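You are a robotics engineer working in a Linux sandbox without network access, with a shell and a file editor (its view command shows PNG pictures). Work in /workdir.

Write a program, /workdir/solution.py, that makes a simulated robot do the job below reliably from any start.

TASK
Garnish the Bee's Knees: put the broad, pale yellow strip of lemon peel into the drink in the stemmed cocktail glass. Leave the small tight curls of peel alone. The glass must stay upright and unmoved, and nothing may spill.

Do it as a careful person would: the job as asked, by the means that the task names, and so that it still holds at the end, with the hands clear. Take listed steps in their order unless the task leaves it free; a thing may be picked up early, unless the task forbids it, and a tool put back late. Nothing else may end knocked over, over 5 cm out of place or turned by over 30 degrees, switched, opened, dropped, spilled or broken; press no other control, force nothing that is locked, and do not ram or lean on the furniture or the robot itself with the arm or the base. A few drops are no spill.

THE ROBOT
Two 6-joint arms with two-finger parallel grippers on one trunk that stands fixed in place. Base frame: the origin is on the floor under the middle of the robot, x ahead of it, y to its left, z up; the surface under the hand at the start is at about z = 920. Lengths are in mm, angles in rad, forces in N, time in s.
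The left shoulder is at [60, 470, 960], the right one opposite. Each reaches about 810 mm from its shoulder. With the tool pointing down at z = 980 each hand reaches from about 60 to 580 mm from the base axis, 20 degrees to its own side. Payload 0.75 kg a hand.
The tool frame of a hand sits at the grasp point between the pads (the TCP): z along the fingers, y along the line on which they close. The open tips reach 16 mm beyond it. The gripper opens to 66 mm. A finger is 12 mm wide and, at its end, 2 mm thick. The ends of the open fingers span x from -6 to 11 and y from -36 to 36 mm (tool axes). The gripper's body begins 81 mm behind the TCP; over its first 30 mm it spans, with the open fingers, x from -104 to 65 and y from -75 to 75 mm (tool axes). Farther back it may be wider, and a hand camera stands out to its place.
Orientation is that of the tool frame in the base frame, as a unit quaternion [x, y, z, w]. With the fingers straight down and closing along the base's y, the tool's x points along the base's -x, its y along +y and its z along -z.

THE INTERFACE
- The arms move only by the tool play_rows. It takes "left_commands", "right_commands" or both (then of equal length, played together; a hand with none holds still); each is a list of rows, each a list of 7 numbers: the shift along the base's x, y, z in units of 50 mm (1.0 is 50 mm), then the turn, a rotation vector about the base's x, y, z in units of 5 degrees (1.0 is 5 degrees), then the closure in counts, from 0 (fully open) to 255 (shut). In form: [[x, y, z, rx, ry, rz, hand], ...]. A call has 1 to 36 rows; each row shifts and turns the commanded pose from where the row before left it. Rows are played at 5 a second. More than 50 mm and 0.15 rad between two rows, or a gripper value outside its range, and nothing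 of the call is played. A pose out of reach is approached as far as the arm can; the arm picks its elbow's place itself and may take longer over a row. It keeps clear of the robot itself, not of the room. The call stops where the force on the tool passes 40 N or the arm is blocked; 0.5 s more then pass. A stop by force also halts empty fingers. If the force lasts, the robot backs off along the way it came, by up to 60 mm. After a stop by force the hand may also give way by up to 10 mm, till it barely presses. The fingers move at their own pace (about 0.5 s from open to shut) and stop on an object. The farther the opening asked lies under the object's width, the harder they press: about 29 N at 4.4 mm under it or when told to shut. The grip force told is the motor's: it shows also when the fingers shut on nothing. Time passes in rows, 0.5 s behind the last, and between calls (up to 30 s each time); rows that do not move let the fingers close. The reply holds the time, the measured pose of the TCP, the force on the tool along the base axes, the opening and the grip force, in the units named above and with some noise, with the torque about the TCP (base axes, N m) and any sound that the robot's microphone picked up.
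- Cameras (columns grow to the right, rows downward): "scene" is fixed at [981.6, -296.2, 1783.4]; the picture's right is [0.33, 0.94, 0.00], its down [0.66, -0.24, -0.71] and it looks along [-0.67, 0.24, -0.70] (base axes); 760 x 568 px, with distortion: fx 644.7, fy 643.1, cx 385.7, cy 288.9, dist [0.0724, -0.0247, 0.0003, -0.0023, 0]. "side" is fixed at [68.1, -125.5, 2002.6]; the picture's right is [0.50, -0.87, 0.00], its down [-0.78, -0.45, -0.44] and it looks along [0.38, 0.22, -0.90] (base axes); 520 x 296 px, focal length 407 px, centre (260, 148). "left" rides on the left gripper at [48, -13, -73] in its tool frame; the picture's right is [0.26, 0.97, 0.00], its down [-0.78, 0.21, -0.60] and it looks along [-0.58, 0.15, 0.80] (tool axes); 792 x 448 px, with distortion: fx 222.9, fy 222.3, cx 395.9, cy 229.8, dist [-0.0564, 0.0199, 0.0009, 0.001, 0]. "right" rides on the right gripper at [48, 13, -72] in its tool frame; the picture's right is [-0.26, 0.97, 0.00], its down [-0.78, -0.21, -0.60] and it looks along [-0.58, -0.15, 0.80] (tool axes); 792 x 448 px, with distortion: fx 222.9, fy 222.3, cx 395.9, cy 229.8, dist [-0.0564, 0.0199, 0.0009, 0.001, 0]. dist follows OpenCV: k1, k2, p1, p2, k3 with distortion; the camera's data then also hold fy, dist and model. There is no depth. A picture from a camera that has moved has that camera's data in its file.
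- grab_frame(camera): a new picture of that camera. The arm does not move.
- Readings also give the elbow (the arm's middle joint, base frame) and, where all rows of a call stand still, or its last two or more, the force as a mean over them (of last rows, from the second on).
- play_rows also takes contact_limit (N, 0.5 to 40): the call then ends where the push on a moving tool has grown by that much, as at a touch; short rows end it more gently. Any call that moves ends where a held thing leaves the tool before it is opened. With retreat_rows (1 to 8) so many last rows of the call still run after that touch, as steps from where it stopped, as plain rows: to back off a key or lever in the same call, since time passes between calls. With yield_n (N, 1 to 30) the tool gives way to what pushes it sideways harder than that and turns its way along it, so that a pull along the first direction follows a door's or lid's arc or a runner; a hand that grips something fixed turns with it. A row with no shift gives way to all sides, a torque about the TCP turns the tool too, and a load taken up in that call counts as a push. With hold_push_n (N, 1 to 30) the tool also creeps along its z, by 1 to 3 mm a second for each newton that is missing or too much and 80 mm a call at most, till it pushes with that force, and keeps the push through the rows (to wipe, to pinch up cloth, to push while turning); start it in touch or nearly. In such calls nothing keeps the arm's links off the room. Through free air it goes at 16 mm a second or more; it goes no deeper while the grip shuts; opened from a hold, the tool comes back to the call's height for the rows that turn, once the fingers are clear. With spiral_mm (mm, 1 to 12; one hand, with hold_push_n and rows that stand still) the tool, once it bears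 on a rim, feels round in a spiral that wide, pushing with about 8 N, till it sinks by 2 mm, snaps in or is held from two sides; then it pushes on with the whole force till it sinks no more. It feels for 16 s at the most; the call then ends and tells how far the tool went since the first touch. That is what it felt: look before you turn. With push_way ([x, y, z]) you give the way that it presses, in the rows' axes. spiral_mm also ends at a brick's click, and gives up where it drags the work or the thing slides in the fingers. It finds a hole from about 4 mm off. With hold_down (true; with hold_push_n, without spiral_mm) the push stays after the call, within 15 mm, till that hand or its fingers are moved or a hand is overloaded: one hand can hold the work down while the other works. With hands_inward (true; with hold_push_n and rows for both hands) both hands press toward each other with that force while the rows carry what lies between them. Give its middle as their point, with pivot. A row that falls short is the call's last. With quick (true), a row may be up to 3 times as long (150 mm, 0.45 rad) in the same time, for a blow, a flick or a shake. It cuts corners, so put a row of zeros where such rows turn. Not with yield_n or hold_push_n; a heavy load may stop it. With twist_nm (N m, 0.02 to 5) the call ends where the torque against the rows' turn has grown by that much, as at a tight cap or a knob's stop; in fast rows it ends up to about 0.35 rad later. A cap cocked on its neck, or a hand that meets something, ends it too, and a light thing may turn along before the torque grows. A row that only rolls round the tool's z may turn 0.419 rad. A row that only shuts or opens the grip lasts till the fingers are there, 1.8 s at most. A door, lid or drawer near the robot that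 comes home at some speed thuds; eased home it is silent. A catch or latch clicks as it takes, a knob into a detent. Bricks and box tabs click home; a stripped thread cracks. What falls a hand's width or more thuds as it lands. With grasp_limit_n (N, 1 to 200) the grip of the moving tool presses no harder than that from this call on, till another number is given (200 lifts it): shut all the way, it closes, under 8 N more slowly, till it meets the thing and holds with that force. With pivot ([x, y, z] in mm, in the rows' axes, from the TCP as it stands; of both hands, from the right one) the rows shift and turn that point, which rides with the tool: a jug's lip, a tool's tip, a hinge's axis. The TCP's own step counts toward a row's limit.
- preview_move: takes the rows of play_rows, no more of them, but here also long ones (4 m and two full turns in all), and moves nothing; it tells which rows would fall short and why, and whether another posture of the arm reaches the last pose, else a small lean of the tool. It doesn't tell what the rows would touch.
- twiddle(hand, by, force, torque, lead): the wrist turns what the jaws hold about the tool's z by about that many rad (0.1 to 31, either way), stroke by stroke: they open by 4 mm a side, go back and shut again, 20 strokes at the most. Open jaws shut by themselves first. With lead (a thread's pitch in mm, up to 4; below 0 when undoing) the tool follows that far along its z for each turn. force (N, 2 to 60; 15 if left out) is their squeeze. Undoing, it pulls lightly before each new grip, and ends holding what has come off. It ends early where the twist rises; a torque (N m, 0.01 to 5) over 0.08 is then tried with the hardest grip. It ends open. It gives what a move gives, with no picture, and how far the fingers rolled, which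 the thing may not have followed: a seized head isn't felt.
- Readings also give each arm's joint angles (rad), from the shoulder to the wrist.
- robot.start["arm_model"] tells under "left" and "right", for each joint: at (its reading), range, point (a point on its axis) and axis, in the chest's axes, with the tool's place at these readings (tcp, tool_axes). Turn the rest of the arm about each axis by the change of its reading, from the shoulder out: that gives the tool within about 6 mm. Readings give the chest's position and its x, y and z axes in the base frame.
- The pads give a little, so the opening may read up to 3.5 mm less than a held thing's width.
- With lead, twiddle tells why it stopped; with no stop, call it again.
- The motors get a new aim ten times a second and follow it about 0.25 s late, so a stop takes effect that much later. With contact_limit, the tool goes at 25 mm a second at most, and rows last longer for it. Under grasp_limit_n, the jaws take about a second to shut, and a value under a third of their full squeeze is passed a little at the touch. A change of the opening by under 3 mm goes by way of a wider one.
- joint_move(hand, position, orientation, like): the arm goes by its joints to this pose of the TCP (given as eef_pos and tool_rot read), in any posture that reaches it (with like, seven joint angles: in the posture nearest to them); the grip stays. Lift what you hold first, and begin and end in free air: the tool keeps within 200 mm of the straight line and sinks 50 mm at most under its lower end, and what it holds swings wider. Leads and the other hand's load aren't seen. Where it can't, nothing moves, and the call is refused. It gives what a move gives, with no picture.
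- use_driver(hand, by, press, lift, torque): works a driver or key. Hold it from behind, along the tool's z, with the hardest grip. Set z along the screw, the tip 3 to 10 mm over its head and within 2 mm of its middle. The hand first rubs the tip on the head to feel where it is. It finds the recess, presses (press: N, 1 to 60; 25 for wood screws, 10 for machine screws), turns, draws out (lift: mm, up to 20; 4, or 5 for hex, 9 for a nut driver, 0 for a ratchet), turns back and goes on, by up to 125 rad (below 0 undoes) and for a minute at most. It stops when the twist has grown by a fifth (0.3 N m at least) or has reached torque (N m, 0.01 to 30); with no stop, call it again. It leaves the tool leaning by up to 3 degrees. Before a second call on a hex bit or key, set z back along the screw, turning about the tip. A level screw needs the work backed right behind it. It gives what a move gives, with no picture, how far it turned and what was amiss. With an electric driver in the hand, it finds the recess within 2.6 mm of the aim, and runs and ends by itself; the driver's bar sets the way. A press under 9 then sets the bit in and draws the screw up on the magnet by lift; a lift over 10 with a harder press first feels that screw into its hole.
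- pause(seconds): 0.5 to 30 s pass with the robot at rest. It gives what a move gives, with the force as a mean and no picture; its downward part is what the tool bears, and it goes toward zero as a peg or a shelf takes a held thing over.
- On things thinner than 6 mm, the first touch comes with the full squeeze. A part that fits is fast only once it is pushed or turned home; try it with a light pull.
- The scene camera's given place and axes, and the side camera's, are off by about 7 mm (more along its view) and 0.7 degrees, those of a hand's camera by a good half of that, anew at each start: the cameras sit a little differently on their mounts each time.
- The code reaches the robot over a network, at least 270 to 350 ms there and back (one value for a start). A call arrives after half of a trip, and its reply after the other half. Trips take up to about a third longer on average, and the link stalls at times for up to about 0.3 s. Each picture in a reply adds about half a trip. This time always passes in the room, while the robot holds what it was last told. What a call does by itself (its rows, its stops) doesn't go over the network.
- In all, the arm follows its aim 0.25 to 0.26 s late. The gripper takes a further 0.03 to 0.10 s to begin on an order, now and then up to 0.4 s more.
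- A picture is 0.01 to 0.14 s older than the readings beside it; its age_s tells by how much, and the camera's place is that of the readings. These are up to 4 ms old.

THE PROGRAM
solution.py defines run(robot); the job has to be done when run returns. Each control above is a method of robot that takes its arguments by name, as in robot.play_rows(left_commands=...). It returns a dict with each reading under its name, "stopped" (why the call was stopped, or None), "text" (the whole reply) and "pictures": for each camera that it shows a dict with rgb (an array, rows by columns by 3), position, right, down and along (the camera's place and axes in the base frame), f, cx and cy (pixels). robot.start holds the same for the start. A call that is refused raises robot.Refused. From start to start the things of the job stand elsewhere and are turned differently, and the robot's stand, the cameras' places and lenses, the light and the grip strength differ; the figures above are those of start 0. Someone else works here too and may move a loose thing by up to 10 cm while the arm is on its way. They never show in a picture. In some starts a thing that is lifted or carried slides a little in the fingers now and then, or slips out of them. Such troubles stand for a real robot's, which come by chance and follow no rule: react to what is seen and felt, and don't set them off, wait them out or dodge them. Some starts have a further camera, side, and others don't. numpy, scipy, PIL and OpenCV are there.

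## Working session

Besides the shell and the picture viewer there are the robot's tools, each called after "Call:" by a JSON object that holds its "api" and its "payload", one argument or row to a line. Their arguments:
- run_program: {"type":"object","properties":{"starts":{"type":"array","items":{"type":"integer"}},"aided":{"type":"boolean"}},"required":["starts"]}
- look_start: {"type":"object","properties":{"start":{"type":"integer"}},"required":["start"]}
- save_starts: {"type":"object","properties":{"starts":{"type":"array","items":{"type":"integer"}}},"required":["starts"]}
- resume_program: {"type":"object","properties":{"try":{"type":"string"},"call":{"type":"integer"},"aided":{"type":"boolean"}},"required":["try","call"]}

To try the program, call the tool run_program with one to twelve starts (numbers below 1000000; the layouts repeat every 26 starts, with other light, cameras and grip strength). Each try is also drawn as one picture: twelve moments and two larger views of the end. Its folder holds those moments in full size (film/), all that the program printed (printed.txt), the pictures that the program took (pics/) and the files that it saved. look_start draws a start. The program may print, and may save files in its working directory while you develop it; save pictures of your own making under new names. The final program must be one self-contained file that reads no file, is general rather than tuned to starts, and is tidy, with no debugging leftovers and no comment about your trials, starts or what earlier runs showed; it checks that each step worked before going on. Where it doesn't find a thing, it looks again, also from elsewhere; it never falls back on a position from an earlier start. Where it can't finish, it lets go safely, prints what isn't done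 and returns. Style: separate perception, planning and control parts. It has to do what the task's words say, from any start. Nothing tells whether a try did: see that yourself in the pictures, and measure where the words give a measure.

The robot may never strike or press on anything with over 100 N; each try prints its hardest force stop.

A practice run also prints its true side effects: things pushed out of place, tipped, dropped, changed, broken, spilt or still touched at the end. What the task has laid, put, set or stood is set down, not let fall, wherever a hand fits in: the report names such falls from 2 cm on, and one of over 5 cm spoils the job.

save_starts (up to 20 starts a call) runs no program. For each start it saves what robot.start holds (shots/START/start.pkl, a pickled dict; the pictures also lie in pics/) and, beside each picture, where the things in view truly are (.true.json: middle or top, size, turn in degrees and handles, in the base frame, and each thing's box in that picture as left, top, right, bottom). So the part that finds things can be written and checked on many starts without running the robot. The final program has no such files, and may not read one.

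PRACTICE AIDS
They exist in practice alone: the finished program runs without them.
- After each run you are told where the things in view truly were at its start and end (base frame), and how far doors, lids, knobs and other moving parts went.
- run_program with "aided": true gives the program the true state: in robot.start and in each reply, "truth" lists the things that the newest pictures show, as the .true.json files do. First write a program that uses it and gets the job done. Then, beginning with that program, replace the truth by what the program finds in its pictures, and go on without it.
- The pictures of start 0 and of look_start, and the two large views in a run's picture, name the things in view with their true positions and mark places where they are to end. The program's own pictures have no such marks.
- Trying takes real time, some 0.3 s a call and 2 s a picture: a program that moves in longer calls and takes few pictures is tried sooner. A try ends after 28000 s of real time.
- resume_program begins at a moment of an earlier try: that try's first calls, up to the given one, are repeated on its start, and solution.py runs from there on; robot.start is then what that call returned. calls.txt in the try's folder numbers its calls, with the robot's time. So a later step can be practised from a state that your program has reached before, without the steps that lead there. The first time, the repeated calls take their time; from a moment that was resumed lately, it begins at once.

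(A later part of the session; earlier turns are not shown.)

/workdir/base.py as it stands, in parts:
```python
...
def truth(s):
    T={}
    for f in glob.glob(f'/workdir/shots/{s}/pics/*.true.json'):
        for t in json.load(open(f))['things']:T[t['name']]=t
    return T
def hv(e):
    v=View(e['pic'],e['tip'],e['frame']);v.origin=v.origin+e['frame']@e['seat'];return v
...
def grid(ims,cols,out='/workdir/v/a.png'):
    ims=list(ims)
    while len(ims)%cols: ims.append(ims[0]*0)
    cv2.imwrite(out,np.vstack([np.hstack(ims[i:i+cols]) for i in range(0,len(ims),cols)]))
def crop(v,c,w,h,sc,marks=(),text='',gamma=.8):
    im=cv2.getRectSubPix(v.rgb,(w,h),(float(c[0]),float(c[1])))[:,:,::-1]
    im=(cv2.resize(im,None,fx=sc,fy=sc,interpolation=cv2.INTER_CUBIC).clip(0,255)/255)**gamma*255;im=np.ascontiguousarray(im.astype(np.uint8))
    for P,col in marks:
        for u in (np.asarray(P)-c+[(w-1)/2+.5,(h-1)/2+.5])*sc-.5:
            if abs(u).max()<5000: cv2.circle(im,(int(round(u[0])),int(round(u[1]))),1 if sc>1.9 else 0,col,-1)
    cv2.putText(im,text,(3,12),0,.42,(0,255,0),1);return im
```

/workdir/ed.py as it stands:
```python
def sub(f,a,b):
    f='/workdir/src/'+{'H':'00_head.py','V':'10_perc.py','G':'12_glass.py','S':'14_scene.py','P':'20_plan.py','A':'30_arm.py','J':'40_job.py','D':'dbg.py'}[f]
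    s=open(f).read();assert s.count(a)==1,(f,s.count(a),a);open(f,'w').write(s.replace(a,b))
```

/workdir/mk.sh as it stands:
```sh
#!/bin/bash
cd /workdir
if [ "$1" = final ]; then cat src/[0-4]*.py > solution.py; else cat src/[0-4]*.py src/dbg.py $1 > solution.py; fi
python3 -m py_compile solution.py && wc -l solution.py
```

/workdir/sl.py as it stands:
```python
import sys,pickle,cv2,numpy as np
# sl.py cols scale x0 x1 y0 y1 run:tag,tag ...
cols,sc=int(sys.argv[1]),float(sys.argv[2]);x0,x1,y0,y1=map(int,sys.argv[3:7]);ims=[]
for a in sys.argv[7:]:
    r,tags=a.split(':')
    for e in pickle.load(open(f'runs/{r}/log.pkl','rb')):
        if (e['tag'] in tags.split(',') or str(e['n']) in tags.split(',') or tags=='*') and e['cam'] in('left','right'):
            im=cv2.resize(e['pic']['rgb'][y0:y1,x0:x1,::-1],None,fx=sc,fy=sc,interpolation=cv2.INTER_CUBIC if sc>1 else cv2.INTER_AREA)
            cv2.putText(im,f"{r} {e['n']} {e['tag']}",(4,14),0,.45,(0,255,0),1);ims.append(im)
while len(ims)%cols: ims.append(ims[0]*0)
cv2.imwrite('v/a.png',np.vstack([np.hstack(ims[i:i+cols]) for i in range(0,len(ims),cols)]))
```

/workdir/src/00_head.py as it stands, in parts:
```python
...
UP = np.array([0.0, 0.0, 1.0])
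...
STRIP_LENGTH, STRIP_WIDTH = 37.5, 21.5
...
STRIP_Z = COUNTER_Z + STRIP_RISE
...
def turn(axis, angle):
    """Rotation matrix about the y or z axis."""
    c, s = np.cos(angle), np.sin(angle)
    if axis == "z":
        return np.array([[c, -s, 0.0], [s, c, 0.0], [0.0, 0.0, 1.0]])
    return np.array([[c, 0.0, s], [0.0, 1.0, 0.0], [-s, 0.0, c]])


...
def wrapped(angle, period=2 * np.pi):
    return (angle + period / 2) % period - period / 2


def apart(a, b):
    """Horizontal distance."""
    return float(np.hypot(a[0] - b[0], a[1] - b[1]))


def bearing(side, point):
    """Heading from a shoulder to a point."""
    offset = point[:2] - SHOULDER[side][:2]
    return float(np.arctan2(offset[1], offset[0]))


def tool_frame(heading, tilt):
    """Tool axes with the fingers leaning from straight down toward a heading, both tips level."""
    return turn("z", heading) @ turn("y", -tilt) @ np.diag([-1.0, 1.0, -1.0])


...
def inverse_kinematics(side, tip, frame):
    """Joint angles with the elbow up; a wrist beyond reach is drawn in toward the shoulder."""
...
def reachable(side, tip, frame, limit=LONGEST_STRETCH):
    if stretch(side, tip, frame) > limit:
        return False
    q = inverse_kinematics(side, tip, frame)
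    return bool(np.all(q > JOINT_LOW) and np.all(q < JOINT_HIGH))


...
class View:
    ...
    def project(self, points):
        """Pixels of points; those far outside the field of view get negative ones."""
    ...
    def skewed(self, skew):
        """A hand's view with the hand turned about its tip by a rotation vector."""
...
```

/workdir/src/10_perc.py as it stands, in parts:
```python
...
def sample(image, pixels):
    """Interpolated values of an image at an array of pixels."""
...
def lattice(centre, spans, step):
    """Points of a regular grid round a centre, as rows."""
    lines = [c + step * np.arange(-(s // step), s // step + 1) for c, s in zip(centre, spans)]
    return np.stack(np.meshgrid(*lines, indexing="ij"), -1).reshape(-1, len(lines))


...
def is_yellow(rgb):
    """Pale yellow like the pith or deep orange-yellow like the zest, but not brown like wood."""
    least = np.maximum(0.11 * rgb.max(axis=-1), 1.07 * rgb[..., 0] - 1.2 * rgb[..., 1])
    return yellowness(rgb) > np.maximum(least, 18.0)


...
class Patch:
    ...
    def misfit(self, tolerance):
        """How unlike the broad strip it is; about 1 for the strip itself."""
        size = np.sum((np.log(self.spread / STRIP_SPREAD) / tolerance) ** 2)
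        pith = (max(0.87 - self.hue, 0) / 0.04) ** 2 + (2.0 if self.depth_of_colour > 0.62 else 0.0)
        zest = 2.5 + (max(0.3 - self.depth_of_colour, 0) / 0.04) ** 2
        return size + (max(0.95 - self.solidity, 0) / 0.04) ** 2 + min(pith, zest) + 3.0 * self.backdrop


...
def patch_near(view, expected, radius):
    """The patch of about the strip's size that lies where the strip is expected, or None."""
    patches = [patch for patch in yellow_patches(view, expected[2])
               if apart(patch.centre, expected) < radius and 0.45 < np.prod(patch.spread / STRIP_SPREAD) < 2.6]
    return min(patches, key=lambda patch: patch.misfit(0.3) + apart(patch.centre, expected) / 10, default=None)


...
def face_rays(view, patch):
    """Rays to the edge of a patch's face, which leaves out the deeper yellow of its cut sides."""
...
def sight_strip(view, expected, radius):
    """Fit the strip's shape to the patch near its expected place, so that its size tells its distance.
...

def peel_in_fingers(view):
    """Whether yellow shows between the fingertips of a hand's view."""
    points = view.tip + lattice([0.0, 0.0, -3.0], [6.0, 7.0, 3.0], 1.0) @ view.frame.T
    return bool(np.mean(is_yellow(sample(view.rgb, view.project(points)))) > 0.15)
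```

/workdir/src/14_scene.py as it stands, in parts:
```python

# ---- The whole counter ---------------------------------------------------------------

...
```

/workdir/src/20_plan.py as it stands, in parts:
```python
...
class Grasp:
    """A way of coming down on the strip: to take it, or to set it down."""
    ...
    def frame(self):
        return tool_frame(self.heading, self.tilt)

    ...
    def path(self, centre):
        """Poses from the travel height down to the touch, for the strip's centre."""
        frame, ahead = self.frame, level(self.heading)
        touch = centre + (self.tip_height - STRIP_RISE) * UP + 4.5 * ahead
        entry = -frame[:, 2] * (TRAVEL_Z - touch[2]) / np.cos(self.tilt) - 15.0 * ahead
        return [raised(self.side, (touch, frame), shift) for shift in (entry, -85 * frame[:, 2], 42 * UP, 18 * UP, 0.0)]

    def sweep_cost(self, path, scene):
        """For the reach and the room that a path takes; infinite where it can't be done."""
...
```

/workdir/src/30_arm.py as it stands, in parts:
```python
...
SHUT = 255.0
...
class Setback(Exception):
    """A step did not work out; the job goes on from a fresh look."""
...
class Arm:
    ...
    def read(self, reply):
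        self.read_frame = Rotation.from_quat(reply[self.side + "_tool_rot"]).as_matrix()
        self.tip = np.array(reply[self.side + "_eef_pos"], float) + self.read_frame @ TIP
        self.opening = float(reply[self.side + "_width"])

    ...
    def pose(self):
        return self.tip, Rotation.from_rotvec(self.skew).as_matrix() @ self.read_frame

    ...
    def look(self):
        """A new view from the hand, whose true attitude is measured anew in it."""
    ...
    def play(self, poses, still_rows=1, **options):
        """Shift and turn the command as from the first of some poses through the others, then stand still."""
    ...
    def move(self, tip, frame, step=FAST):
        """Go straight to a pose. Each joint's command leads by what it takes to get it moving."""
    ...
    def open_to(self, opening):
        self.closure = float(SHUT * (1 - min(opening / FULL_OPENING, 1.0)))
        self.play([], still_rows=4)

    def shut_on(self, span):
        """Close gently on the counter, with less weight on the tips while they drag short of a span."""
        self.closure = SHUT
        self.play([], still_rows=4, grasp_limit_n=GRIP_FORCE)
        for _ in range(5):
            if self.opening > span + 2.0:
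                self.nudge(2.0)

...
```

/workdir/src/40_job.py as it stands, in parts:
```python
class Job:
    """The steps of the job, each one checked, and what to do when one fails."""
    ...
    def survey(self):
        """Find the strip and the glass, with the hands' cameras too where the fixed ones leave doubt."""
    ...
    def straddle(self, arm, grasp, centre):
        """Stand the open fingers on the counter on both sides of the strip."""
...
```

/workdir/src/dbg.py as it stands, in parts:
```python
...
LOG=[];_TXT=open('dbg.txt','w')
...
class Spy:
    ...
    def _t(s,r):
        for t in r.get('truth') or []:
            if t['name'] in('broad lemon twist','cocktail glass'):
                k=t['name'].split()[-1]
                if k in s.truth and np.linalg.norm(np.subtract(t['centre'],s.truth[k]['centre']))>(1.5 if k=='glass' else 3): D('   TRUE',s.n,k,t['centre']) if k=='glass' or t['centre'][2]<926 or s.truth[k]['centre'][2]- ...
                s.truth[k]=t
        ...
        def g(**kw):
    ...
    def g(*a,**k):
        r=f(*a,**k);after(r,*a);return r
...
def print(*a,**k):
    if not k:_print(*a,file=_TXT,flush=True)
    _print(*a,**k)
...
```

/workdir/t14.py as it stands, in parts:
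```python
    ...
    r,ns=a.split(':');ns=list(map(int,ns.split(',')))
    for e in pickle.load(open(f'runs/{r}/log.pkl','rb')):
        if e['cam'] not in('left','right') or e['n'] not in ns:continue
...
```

```bash
cd /workdir && python3 - <<'E'
from ed import *
sub('V','''# ---- The whole counter''' if False else '''def peel_in_fingers(view):''','''def peel_reach(view):
    """How far the peel between the fingertips seems to reach toward the camera's side; it grows as the peel slides."""
    offsets = lattice([0.0, 24.0], [5.0, 20.0], 0.25)
    points = view.tip + offsets @ view.frame[:, [1, 0]].T
    yellow = is_yellow(sample(view.rgb, view.project(points))).reshape(41, -1)
    return 0.25 * float(np.median(np.cumprod(yellow, axis=1).sum(axis=1)))


def peel_in_fingers(view):''')
E
cat > exp12.py <<'E'

VAR=[('A',20,20,0,'f'),('B',10,70,0,'f'),('C',20,20,1,'f'),('D',20,20,0,'p')]*5
def _run(robot):
    job=Job(robot);arm=job.arms['left'];S='left'
    global D
    DD=D;D=lambda *a:None
    def tr():
        robot._t(robot._r.grab_frame(camera='side'));t=robot.truth['twist'];return np.array(t['centre']),np.radians(t['yaw']),t['tilt']
    glass=np.array(robot.truth['glass']['centre']);off=np.zeros(3);fails=0
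    todo=list(VAR)
    while todo and fails<12:
      name,tp,tc,end,mode=todo[0]
      try:
        arm.open_to(66);c,yaw,tilt=tr();flip=tilt>90
        if apart(c,glass)<125 or c[0]<370 or c[0]>620 or c[2]>927 or c[1]>490: DD('out of area',c);break
        hd=bearing(S,c)+wrapped(yaw+end*np.pi/2-bearing(S,c),np.pi);g=Grasp(S,hd,np.radians(tp),STRIP_LENGTH if end else STRIP_WIDTH)
        arm.open_to(g.opening);c=c+off;arm.move(np.r_[arm.tip[:2],max(arm.tip[2],1000)],arm.pose[1])
        for st in (1,2,3):
            arm.move(*g.path(c)[st]);v=arm.look();LOG[-1]['tag']='flip' if flip else 'up';s=sight_strip(v,c,50.)
            if s: c=s.centre
        job.straddle(arm,g,c);LOG[-1]['tag']='flip' if flip else 'up';arm.shut_on(g.span);w=arm.opening
        if not -1.6<w-g.span<2: DD('miss',name,'flip',flip,w);fails+=1;arm.open_to(g.opening);arm.move(arm.tip+40*UP,g.frame);continue
        arm.play([],still_rows=2,grasp_limit_n=3)
        if mode=='p':
            o=arm.opening
            for k in range(6):
                arm.closure=SHUT*(1-(o+.3-.3*k)/66);arm.play([],still_rows=4)
                if robot.last['left_grip_force']>1.5: break
        gf=robot.last['left_grip_force'];R=[peel_reach(arm.look())];LOG[-1]['tag']='ref';z0=arm.tip[2];todo.pop(0);dist=0
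        h=np.radians(-15);A,B=np.array([470.,290,z0+100]),np.array([470.,400,z0+100]);fc=tool_frame(h,np.radians(tc))
        legs=[(arm.tip+75*UP,g.frame),(A,fc)]+[(B,fc),(A,fc)]*3+[(B,fc),((A+B)/2-25*UP,tool_frame(h,g.tilt)),((A+B)/2-97*UP,tool_frame(h,g.tilt))]
        try:
            for p in legs:
                t0=arm.tip.copy()
                try: arm.move(*p)
                finally: dist+=np.linalg.norm(arm.tip-t0)
                R.append(peel_reach(arm.look()));LOG[-1]['tag']='leg'
                if arm.opening<10 or R[-1]==0: raise Setback('gone')
            res='KEPT';arm.open_to(g.opening);arm.move(arm.tip+50*UP,arm.pose[1])
        except Setback as e:
            t1=arm.tip.copy();arm.closure=0.
            try: arm.play([],still_rows=4)
            except Setback: pass
            c,_,tl=tr();y=arm.read_frame[:,1];res=f'LOST h{t1[2]-z0:.0f} {(turn("z",np.pi/2-np.arctan2(y[1],y[0]))@(c-t1))[:2].round()} flip {tl>90}'
        DD(robot.n,name,'flip' if flip else '','w',w,'gf',gf,'d',int(dist),'R',R[0],np.array(R[1:])-R[0],res)
      except Setback as e: DD('setback',name,'flip',flip,e);fails+=1;arm.move(arm.tip+40*UP,arm.pose[1])
E
./mk.sh exp12.py
```

```text
1396 solution.py
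```

Call:
{"api": "run_program", "payload": {
  "starts": [7],
  "aided": true
}}

```text
start 7: the program ran to its end; ended at 546 s after 451 calls; force stops 0; side effects: none; picture: runs/023_start7/film.png
truly, at the start (base frame, mm): broad lemon twist middle [415.0, 199.0, 924.0], turned 31.0 degrees; cocktail glass middle [498.0, 91.0, 979.0], turned 134.0 degrees; lemon wedge middle [423.0, -448.0, 940.0]; cutting board middle [480.0, -450.0, 926.0], turned -90.0 degrees; lemon half middle [515.0, -490.0, 951.0], turned -50.0 degrees; lemon half middle [505.0, -405.0, 951.0], turned -90.0 degrees; coaster middle [410.0, -730.0, 923.0], turned -85.0 degrees; small funnel middle [615.0, -660.0, 964.0], turned -90.0 degrees; gin bottle cap middle [720.0, 195.0, 1218.0], turned -120.0 degrees; lemon twist middle [394.0, -108.0, 932.0], turned -79.0 degrees; lemon twist middle [426.0, -111.0, 932.0], turned -90.0 degrees
truly, at the end (base frame, mm): broad lemon twist middle [461.0, 479.0, 921.0], turned -96.0 degrees; cocktail glass middle [498.0, 91.0, 979.0], turned 134.0 degrees; lemon wedge middle [423.0, -448.0, 940.0]; cutting board middle [480.0, -450.0, 926.0], turned -90.0 degrees; lemon half middle [515.0, -490.0, 951.0], turned -50.0 degrees; lemon half middle [505.0, -405.0, 951.0], turned -90.0 degrees; coaster middle [410.0, -730.0, 923.0], turned -85.0 degrees; small funnel middle [615.0, -660.0, 964.0], turned -90.0 degrees; lemon twist middle [394.0, -108.0, 932.0], turned -79.0 degrees; lemon twist middle [426.0, -111.0, 932.0], turned -90.0 degrees
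truly, parts that move: honey syrup bottle stopper turns from 0 (shut) to 180 (open) degrees: -63.8 at the start, -63.8 to -63.8 on the way, -63.8 at the end; honey syrup bottle bail turns from 0 (shut) to 170 (open) degrees: 160.2 at the start, 160.2 to 160.2 on the way, 160.2 at the end; honey syrup bottle lever turns from 0 (shut) to 135 (open) degrees: 25 at the start, 25 to 25 on the way, 25 at the end; lemon juice bottle stopper turns from 0 (shut) to 180 (open) degrees: -157.3 at the start, -157.3 to -157.3 on the way, -157.3 at the end; lemon juice bottle bail turns from 0 (shut) to 170 (open) degrees: 168.1 at the start, 168.1 to 168.1 on the way, 168.1 at the end; lemon juice bottle lever turns from 0 (shut) to 135 (open) degrees: 24.3 at the start, 24.3 to 24.3 on the way, 24.3 at the end
```

```bash
cd /workdir && cat runs/023_start7/dbg.txt | sed -E 's/ +/ /g' | cut -c1-200
```

```text
38 A w 20.9 gf 3.5 d 607 R 14.5 [-0.5 -0.8 -0.5 -1.2 -1. ] LOST h100 [51. -6.] flip False
94 B w 20.9 gf 3.8 d 590 R 16.5 [0. 0.5 1. 0.5 0.2 0.2 0.8 0. 0.2 0.2 0.2] KEPT
129 C flip w 36.6 gf 4.0 d 239 R 4.0 [-0.2 -0.5] LOST h99 [-28. 76.] flip True
setback D flip True the fingers didn't come down round the strip
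setback D flip True the fingers didn't come down round the strip
setback D flip True the fingers didn't come down round the strip
setback D flip True the fingers didn't come down round the strip
setback D flip True the fingers didn't come down round the strip
setback D flip True the fingers didn't come down round the strip
setback D flip True the fingers didn't come down round the strip
setback D flip True the fingers didn't come down round the strip
setback D flip True the fingers didn't come down round the strip
setback D flip True the fingers didn't come down round the strip
setback D flip True the fingers didn't come down round the strip
setback D flip True the fingers didn't come down round the strip
```

```bash
cd /workdir && python3 - <<'E'
import pickle,numpy as np
L=pickle.load(open('runs/023_start7/log.pkl','rb'))
for e in L[:48]:
    t=e['truth']['twist'];print(e['n'],e['tag'],e['tip'].round(),t['centre'],t['yaw'],t['tilt'],e['opening'],sep=' ') if 60<e['n']<165 else 0
E
python3 sl.py 6 1.4 315 475 110 250 023_start7:59,61,67,90,93,100,103,106,109,113,116,119,122,124,132,135,138,141,144,148,149,153,154,155,158,159,160
```

```text
62 leg [520. 274. 994.] [518.0, 275.0, 996.0] -13.0 40 21.4
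65 leg [ 472.  289. 1025.] [464.0, 286.0, 1021.0] -13.0 19 21.4
68 leg [ 469.  356. 1022.] [461.0, 354.0, 1017.0] -12.0 19 21.4
71 leg [ 471.  289. 1017.] [463.0, 286.0, 1013.0] -12.0 18 21.4
74 leg [ 469.  355. 1023.] [461.0, 353.0, 1018.0] -12.0 19 21.4
77 leg [ 470.  292. 1015.] [462.0, 289.0, 1012.0] -12.0 18 21.4
80 leg [ 470.  357. 1023.] [463.0, 354.0, 1018.0] -12.0 19 21.4
83 leg [ 467.  290. 1018.] [460.0, 287.0, 1015.0] -13.0 19 21.4
86 leg [ 466.  353. 1021.] [458.0, 351.0, 1017.0] -12.0 19 21.4
89 leg [ 466.  353. 1017.] [459.0, 352.0, 1013.0] -13.0 11 21.4
92 leg [ 466.  353. 1016.] [458.0, 352.0, 1012.0] -13.0 10 21.4
100 flip [446. 414. 988.] [449.0, 388.0, 921.0] 9.0 139 59.6
103 flip [457. 383. 961.] [449.0, 388.0, 921.0] 9.0 139 59.6
106 flip [459. 382. 936.] [449.0, 388.0, 921.0] 9.0 139 59.6
110 straddle [458. 384. 923.] [449.0, 388.0, 921.0] 9.0 139 59.3
117 flip [460. 389. 923.] [449.0, 388.0, 921.0] 9.0 139 59.1
121 ref [457. 388. 923.] [452.0, 386.0, 922.0] 13.0 142 37.3
124 leg [459. 389. 995.] [454.0, 388.0, 994.0] 12.0 142 37.3
127 leg [ 468.  312. 1022.] [465.0, 313.0, 1020.0] 64.0 142 37.3
135 flip [ 473.  400. 1023.] [461.0, 479.0, 921.0] -96.0 139 42.8
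138 flip [ 473.  402. 1023.] [461.0, 479.0, 921.0] -96.0 139 42.8
141 flip [ 473.  402. 1023.] [461.0, 479.0, 921.0] -96.0 139 42.8
149 straddle [ 473.  413. 1085.] [461.0, 479.0, 921.0] -96.0 139 42.8
157 flip [ 472.  418. 1138.] [461.0, 479.0, 921.0] -96.0 139 44.2
160 flip [ 472.  418. 1138.] [461.0, 479.0, 921.0] -96.0 139 44.2
163 flip [ 473.  419. 1137.] [461.0, 479.0, 921.0] -96.0 139 44.2
```

View /workdir/v/a.png

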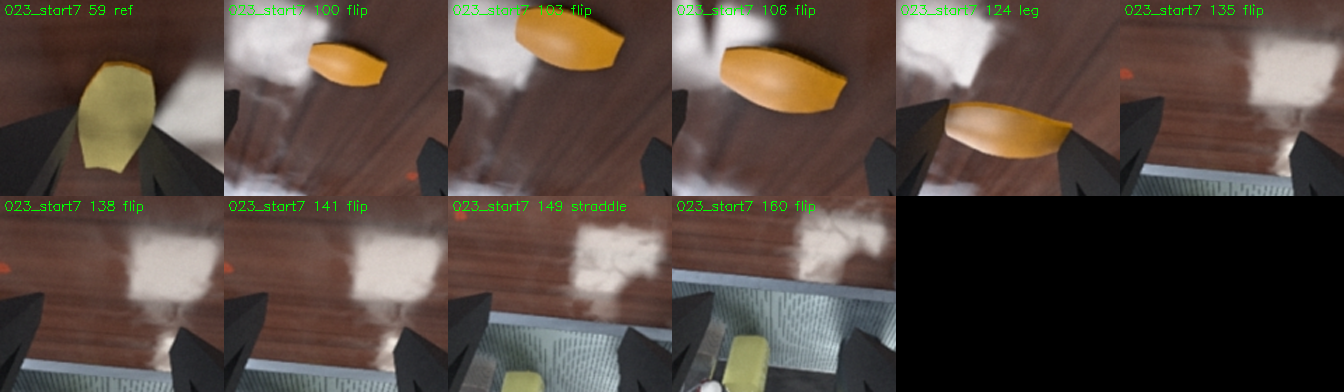

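```bash
cd /workdir && python3 - <<'E'
from base import *
for x in(470,520,550):
  for tc in (50,60,70):
    print(x,tc,[(reachable('left',np.array([x,y,1010.]),tool_frame(np.radians(-15),np.radians(tc))),inverse_kinematics('left',np.array([x,y,1010.]),tool_frame(np.radians(-15),np.radians(tc)))[3:5].round(2)) for y in(270,390)])
E
grep -n "joints allow\|fell short\|short" runs/023_start7/*.txt | head -3
```

```text
470 50 [(True, array([0.61, 0.4 ])), (True, array([-0.27,  0.33]))]
470 60 [(True, array([1.41, 0.28])), (False, array([-1.28,  0.11]))]
470 70 [(True, array([2.24, 0.41])), (True, array([-2.71,  0.3 ]))]
520 50 [(True, array([0.46, 0.38])), (True, array([-0.32,  0.33]))]
520 60 [(True, array([1.32, 0.21])), (False, array([-1.34,  0.13]))]
520 70 [(True, array([2.39, 0.34])), (True, array([-2.64,  0.31]))]
550 50 [(True, array([0.37, 0.39])), (True, array([-0.34,  0.35]))]
550 60 [(False, array([1.18, 0.18])), (False, array([-1.27,  0.14]))]
550 70 [(True, array([2.45, 0.3 ])), (True, array([-2.59,  0.31]))]
```

```bash
cd /workdir && python3 - <<'E'
s=open('exp12.py').read()
s=s.replace("VAR=[('A',20,20,0,'f'),('B',10,70,0,'f'),('C',20,20,1,'f'),('D',20,20,0,'p')]*5","VAR=[('D',20,20,0,'p'),('E',40,30,0,'f'),('C',20,20,1,'f'),('A',20,20,0,'f')]*5")
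s=s.replace("np.array([470.,290,z0+100]),np.array([470.,400,z0+100])","np.array([450.,270,z0+100]),np.array([450.,410,z0+100])").replace("[(B,fc),(A,fc)]*3","[(B,fc),(A,fc)]*4")
s=s.replace("name,tp,tc,end,mode=todo[0]","name,tp,tc,end,mode=todo[0];flip=None").replace("fails+=1;arm.move(arm.tip+40*UP,arm.pose[1])","fails+=2;arm.move(arm.tip+40*UP,arm.pose[1])")
s=s.replace("        arm.open_to(g.opening);c=c+off","        if not np.isfinite(g.sweep_cost(g.path(c)[1:],sc)): DD('no way',name);todo.pop(0);continue\n        arm.open_to(g.opening);c=c+off").replace("    todo=list(VAR)","    todo=list(VAR);job.survey();sc=job.scene")
open('exp12.py','w').write(s)
E
./mk.sh exp12.py
```

```text
1397 solution.py
```

Call:
{"api": "run_program", "payload": {
  "starts": [7],
  "aided": true
}}

```text
start 7: the program ran to its end; ended at 1266 s after 888 calls; force stops 0; side effects: none; picture: runs/024_start7/film.png
truly, at the start (base frame, mm): broad lemon twist middle [415.0, 199.0, 924.0], turned 31.0 degrees; cocktail glass middle [498.0, 91.0, 979.0], turned 134.0 degrees; lemon wedge middle [423.0, -448.0, 940.0]; cutting board middle [480.0, -450.0, 926.0], turned -90.0 degrees; lemon half middle [515.0, -490.0, 951.0], turned -50.0 degrees; lemon half middle [505.0, -405.0, 951.0], turned -90.0 degrees; coaster middle [410.0, -730.0, 923.0], turned -85.0 degrees; small funnel middle [615.0, -660.0, 964.0], turned -90.0 degrees; gin bottle cap middle [720.0, 195.0, 1218.0], turned -120.0 degrees; lemon twist middle [394.0, -108.0, 932.0], turned -79.0 degrees; lemon twist middle [426.0, -111.0, 932.0], turned -90.0 degrees
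truly, at the end (base frame, mm): broad lemon twist middle [449.0, 340.0, 924.0], turned -15.0 degrees; cocktail glass middle [498.0, 91.0, 979.0], turned 134.0 degrees; lemon wedge middle [423.0, -448.0, 940.0]; jigger middle [615.0, 535.0, 978.0], turned -90.0 degrees; honey syrup bottle stopper middle [727.0, 325.0, 1034.0], turned to -63.8 degrees (shut 0.0, open 180.0); honey syrup bottle bail middle [734.0, 313.0, 1050.0], turned to 160.2 degrees (shut 0.0, open 170.0); cutting board middle [480.0, -450.0, 926.0], turned -90.0 degrees; lemon half middle [515.0, -490.0, 951.0], turned -50.0 degrees; honey syrup bottle middle [748.0, 292.0, 1014.0], turned -103.0 degrees; lemon half middle [505.0, -405.0, 951.0], turned -90.0 degrees; honey syrup bottle lever middle [741.0, 303.0, 1072.0], turned to 25.0 degrees (shut 0.0, open 135.0); gin bottle middle [720.0, 195.0, 1072.0], turned -120.0 degrees; cocktail strainer middle [475.0, 680.0, 925.0], turned 110.0 degrees; lemon juice bottle middle [780.0, 356.0, 1014.0], turned -80.0 degrees; lemon juice bottle stopper middle [779.0, 320.0, 1029.0], turned to -157.3 degrees (shut 0.0, open 180.0); lemon juice bottle bail middle [779.0, 333.0, 1047.0], turned to 168.1 degrees (shut 0.0, open 170.0)
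truly, parts that move: honey syrup bottle stopper turns from 0 (shut) to 180 (open) degrees: -63.8 at the start, -63.8 to -63.8 on the way, -63.8 at the end; honey syrup bottle bail turns from 0 (shut) to 170 (open) degrees: 160.2 at the start, 160.2 to 160.2 on the way, 160.2 at the end; honey syrup bottle lever turns from 0 (shut) to 135 (open) degrees: 25 at the start, 25 to 25 on the way, 25 at the end; lemon juice bottle lever turns from 0 (shut) to 135 (open) degrees: 24.3 at the start, 24.3 to 24.3 on the way, 24.3 at the end; lemon juice bottle stopper turns from 0 (shut) to 180 (open) degrees: -157.3 at the start, -157.3 to -157.3 on the way, -157.3 at the end; lemon juice bottle bail turns from 0 (shut) to 170 (open) degrees: 168.1 at the start, 168.1 to 168.1 on the way, 168.1 at the end
```

```bash
cd /workdir && cat runs/024_start7/dbg.txt | sed -E 's/ +/ /g' | cut -c1-200
```

```text
29 D w 20.9 gf 3.1 d 71 R 14.8 [-14.8] LOST h72 [-0. -1.] flip False
72 E w 20.9 gf 3.9 d 981 R 9.8 [-0.8 -0.8 -0.8 0.8 0.8 0.8 1. ] LOST h99 [-26. -3.] flip False
95 C w 37.0 gf 3.8 d 68 R 8.0 [] LOST h69 [-1. 22.] flip False
124 A w 20.9 gf 4.5 d 144 R 14.5 [-0.5 -0.8] LOST h103 [ 59. -15.] flip False
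150 D w 20.9 gf 1.8 d 72 R 15.8 [-15.8] LOST h72 [1. 2.] flip False
212 E w 20.9 gf 3.6 d 1514 R 10.2 [-0.5 0. -0.5 -0.2 0. -0.2 -0.2 -0.2 0.2 0. -0.2 -0.2 0.8] KEPT
247 C w 36.8 gf 4.5 d 449 R 8.0 [-0.2 -1.5 -1. -1.5] LOST h100 [ 8. 18.] flip False
309 A w 20.9 gf 3.5 d 1491 R 15.0 [ 0.5 -0.2 0.2 1. 2. 1.8 2. 1.5 2. 1.8 2.2 2.2 2.2] KEPT
setback D flip False the left arm stopped (stopped in row 3 (left hand): the held thing left the tool; the commanded pose is now the measured one)
361 D w 20.9 gf 2.4 d 71 R 17.0 [-17.] LOST h72 [-5. 2.] flip False
398 E w 20.9 gf 3.3 d 722 R 10.2 [-0.8 -0.8 -0.8 -0.8 -0.8] LOST h97 [-67. 0.] flip False
421 C w 37.3 gf 4.0 d 21 R 8.0 [] LOST h21 [-2. -2.] flip False
471 A w 20.9 gf 3.7 d 1181 R 16.2 [-1. -0.2 0. -0.2 -0.2 -0.5 0. 0. 0. ] LOST h95 [-1. 6.] flip False
523 D w 20.9 gf 2.9 d 1081 R 17.8 [-0.2 0.2 0.8 0.5 0.5 0.2 2.2 2.2] LOST h99 [-26. -3.] flip False
585 E w 20.7 gf 4.1 d 1611 R 9.0 [-0.2 -0.2 0.2 -0.2 -1.5 -1.5 -1.2 -1.2 -1.5 -1.5 -1.2 -1. -0.8] KEPT
608 C w 37.3 gf 3.7 d 24 R 8.5 [] LOST h24 [-3. -0.] flip False
637 A w 20.9 gf 3.9 d 271 R 15.2 [-0.5 -0.8] LOST h105 [ 6. -8.] flip False
700 D w 20.9 gf 2.3 d 1571 R 17.0 [-0.5 -0.2 -0.2 -0.2 0. -0.2 -0.2 -0.5 -0.2 -0.2 -0.2 -0.5 0. ] KEPT
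762 E w 20.9 gf 4.2 d 1530 R 9.5 [-0.8 -0.2 0.2 1.2 1.2 1. 2.2 2. 2.2 2.2 2.5 3. 3. ] KEPT
791 C w 37.0 gf 5.2 d 212 R 9.5 [-0.8 -1.5] LOST h103 [26. 10.] flip False
853 A w 20.9 gf 4.2 d 1560 R 13.8 [-0.8 -1.2 -1. -0.8 -0.8 -0.8 -0.5 -1. -1. -0.8 -1. -0.5 -0.5] KEPT
```

```bash
cd /workdir && cat t14.py && cat > t18.py <<'E'
from base import *
ims=[]
for a in sys.argv[1:]:
    r,ns=a.split(':');ns=list(map(int,ns.split(',')))
    for e in pickle.load(open(f'runs/{r}/log.pkl','rb')):
        if e['n'] in ns and e['cam'] in('left','right'):
            v=hv(e).skewed(e['skew']);T=np.array(e['truth']['twist']['centre'],float);c=np.r_[T[:2],STRIP_Z];p=patch_near(v,c,50)
            if not p: print(e['n'],'no patch');continue
            s=sight_strip(v,c,50);px=v.project(v.origin+100*face_rays(v,p))
            print(e['n'],'hue %.2f'%p.hue,'mis %.1f'%p.misfit(.25),s and((s.centre-T).round(1),(s.centre-v.tip).round(1),round(np.degrees(s.heading)),round(s.miss,2)),e['truth']['twist']['yaw'])
            ims.append(crop(v,px.mean(0),130,90,2.5,[(px,(255,0,0))],str(e['n'])))
grid(ims,4)
E
python3 t18.py 023_start7:100,103,106,110,117,6,9,12
```

```text
from base import *
ims=[]
for a in sys.argv[1:]:
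    r,ns=a.split(':');ns=list(map(int,ns.split(',')))
    for e in pickle.load(open(f'runs/{r}/log.pkl','rb')):
        if e['cam'] not in('left','right') or e['n'] not in ns:continue
        v=hv(e);v=v.skewed(squaring_turn(v,np.eye(3),np.zeros(3),np.full(3,.05)));T=np.array(e['truth']['twist']['centre'],float);s=sight_strip(v,T,50);p=patch_near(v,T,50)
        if not s: print(e['n'],'none');continue
        print(r,e['n'],(s.centre-T).round(1),round(s.miss,2))
        ims.append(crop(v,v.project(s.centre[None])[0],140,80,3.4,[(v.project(v.origin+100*face_rays(v,p)),(0,0,255)),(v.project(s.centre+STRIP_EDGE@turn('z',s.heading).T),(255,0,0))],f"{r} {e['n']}",.6))
grid(ims,3)
6 hue 0.95 mis 0.2 (array([-3. , -0.3,  0.7]), array([ 19.2,  11.7, -77.1]), 31, 0.09) 31.0
9 hue 0.94 mis 0.1 (array([-3.3, -0.2,  0.1]), array([ -2.2,  -1.8, -41.7]), 31, 0.07) 31.0
12 hue 0.93 mis 0.2 (array([-2.9, -0.2,  0.1]), array([ -4. ,  -4.5, -16.5]), 32, 0.08) 31.0
100 hue 0.70 mis 3.3 (array([8. , 1.7, 3. ]), array([ 11.2, -24.2, -64.3]), 6, inf) 9.0
103 hue 0.69 mis 3.2 (array([7.8, 1.4, 3. ]), array([ -0.7,   6.5, -36.7]), 6, inf) 9.0
106 hue 0.71 mis 3.2 (array([7.9, 1.7, 3. ]), array([ -2.4,   7.5, -11.7]), 5, inf) 9.0
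110 hue 0.72 mis 3.1 (array([8.7, 2.9, 3. ]), array([-0.3,  7.2,  0.5]), -1, inf) 9.0
117 hue 0.72 mis 2.9 (array([8.7, 3. , 3. ]), array([-2.2,  2. ,  0.5]), -1, inf) 9.0
```

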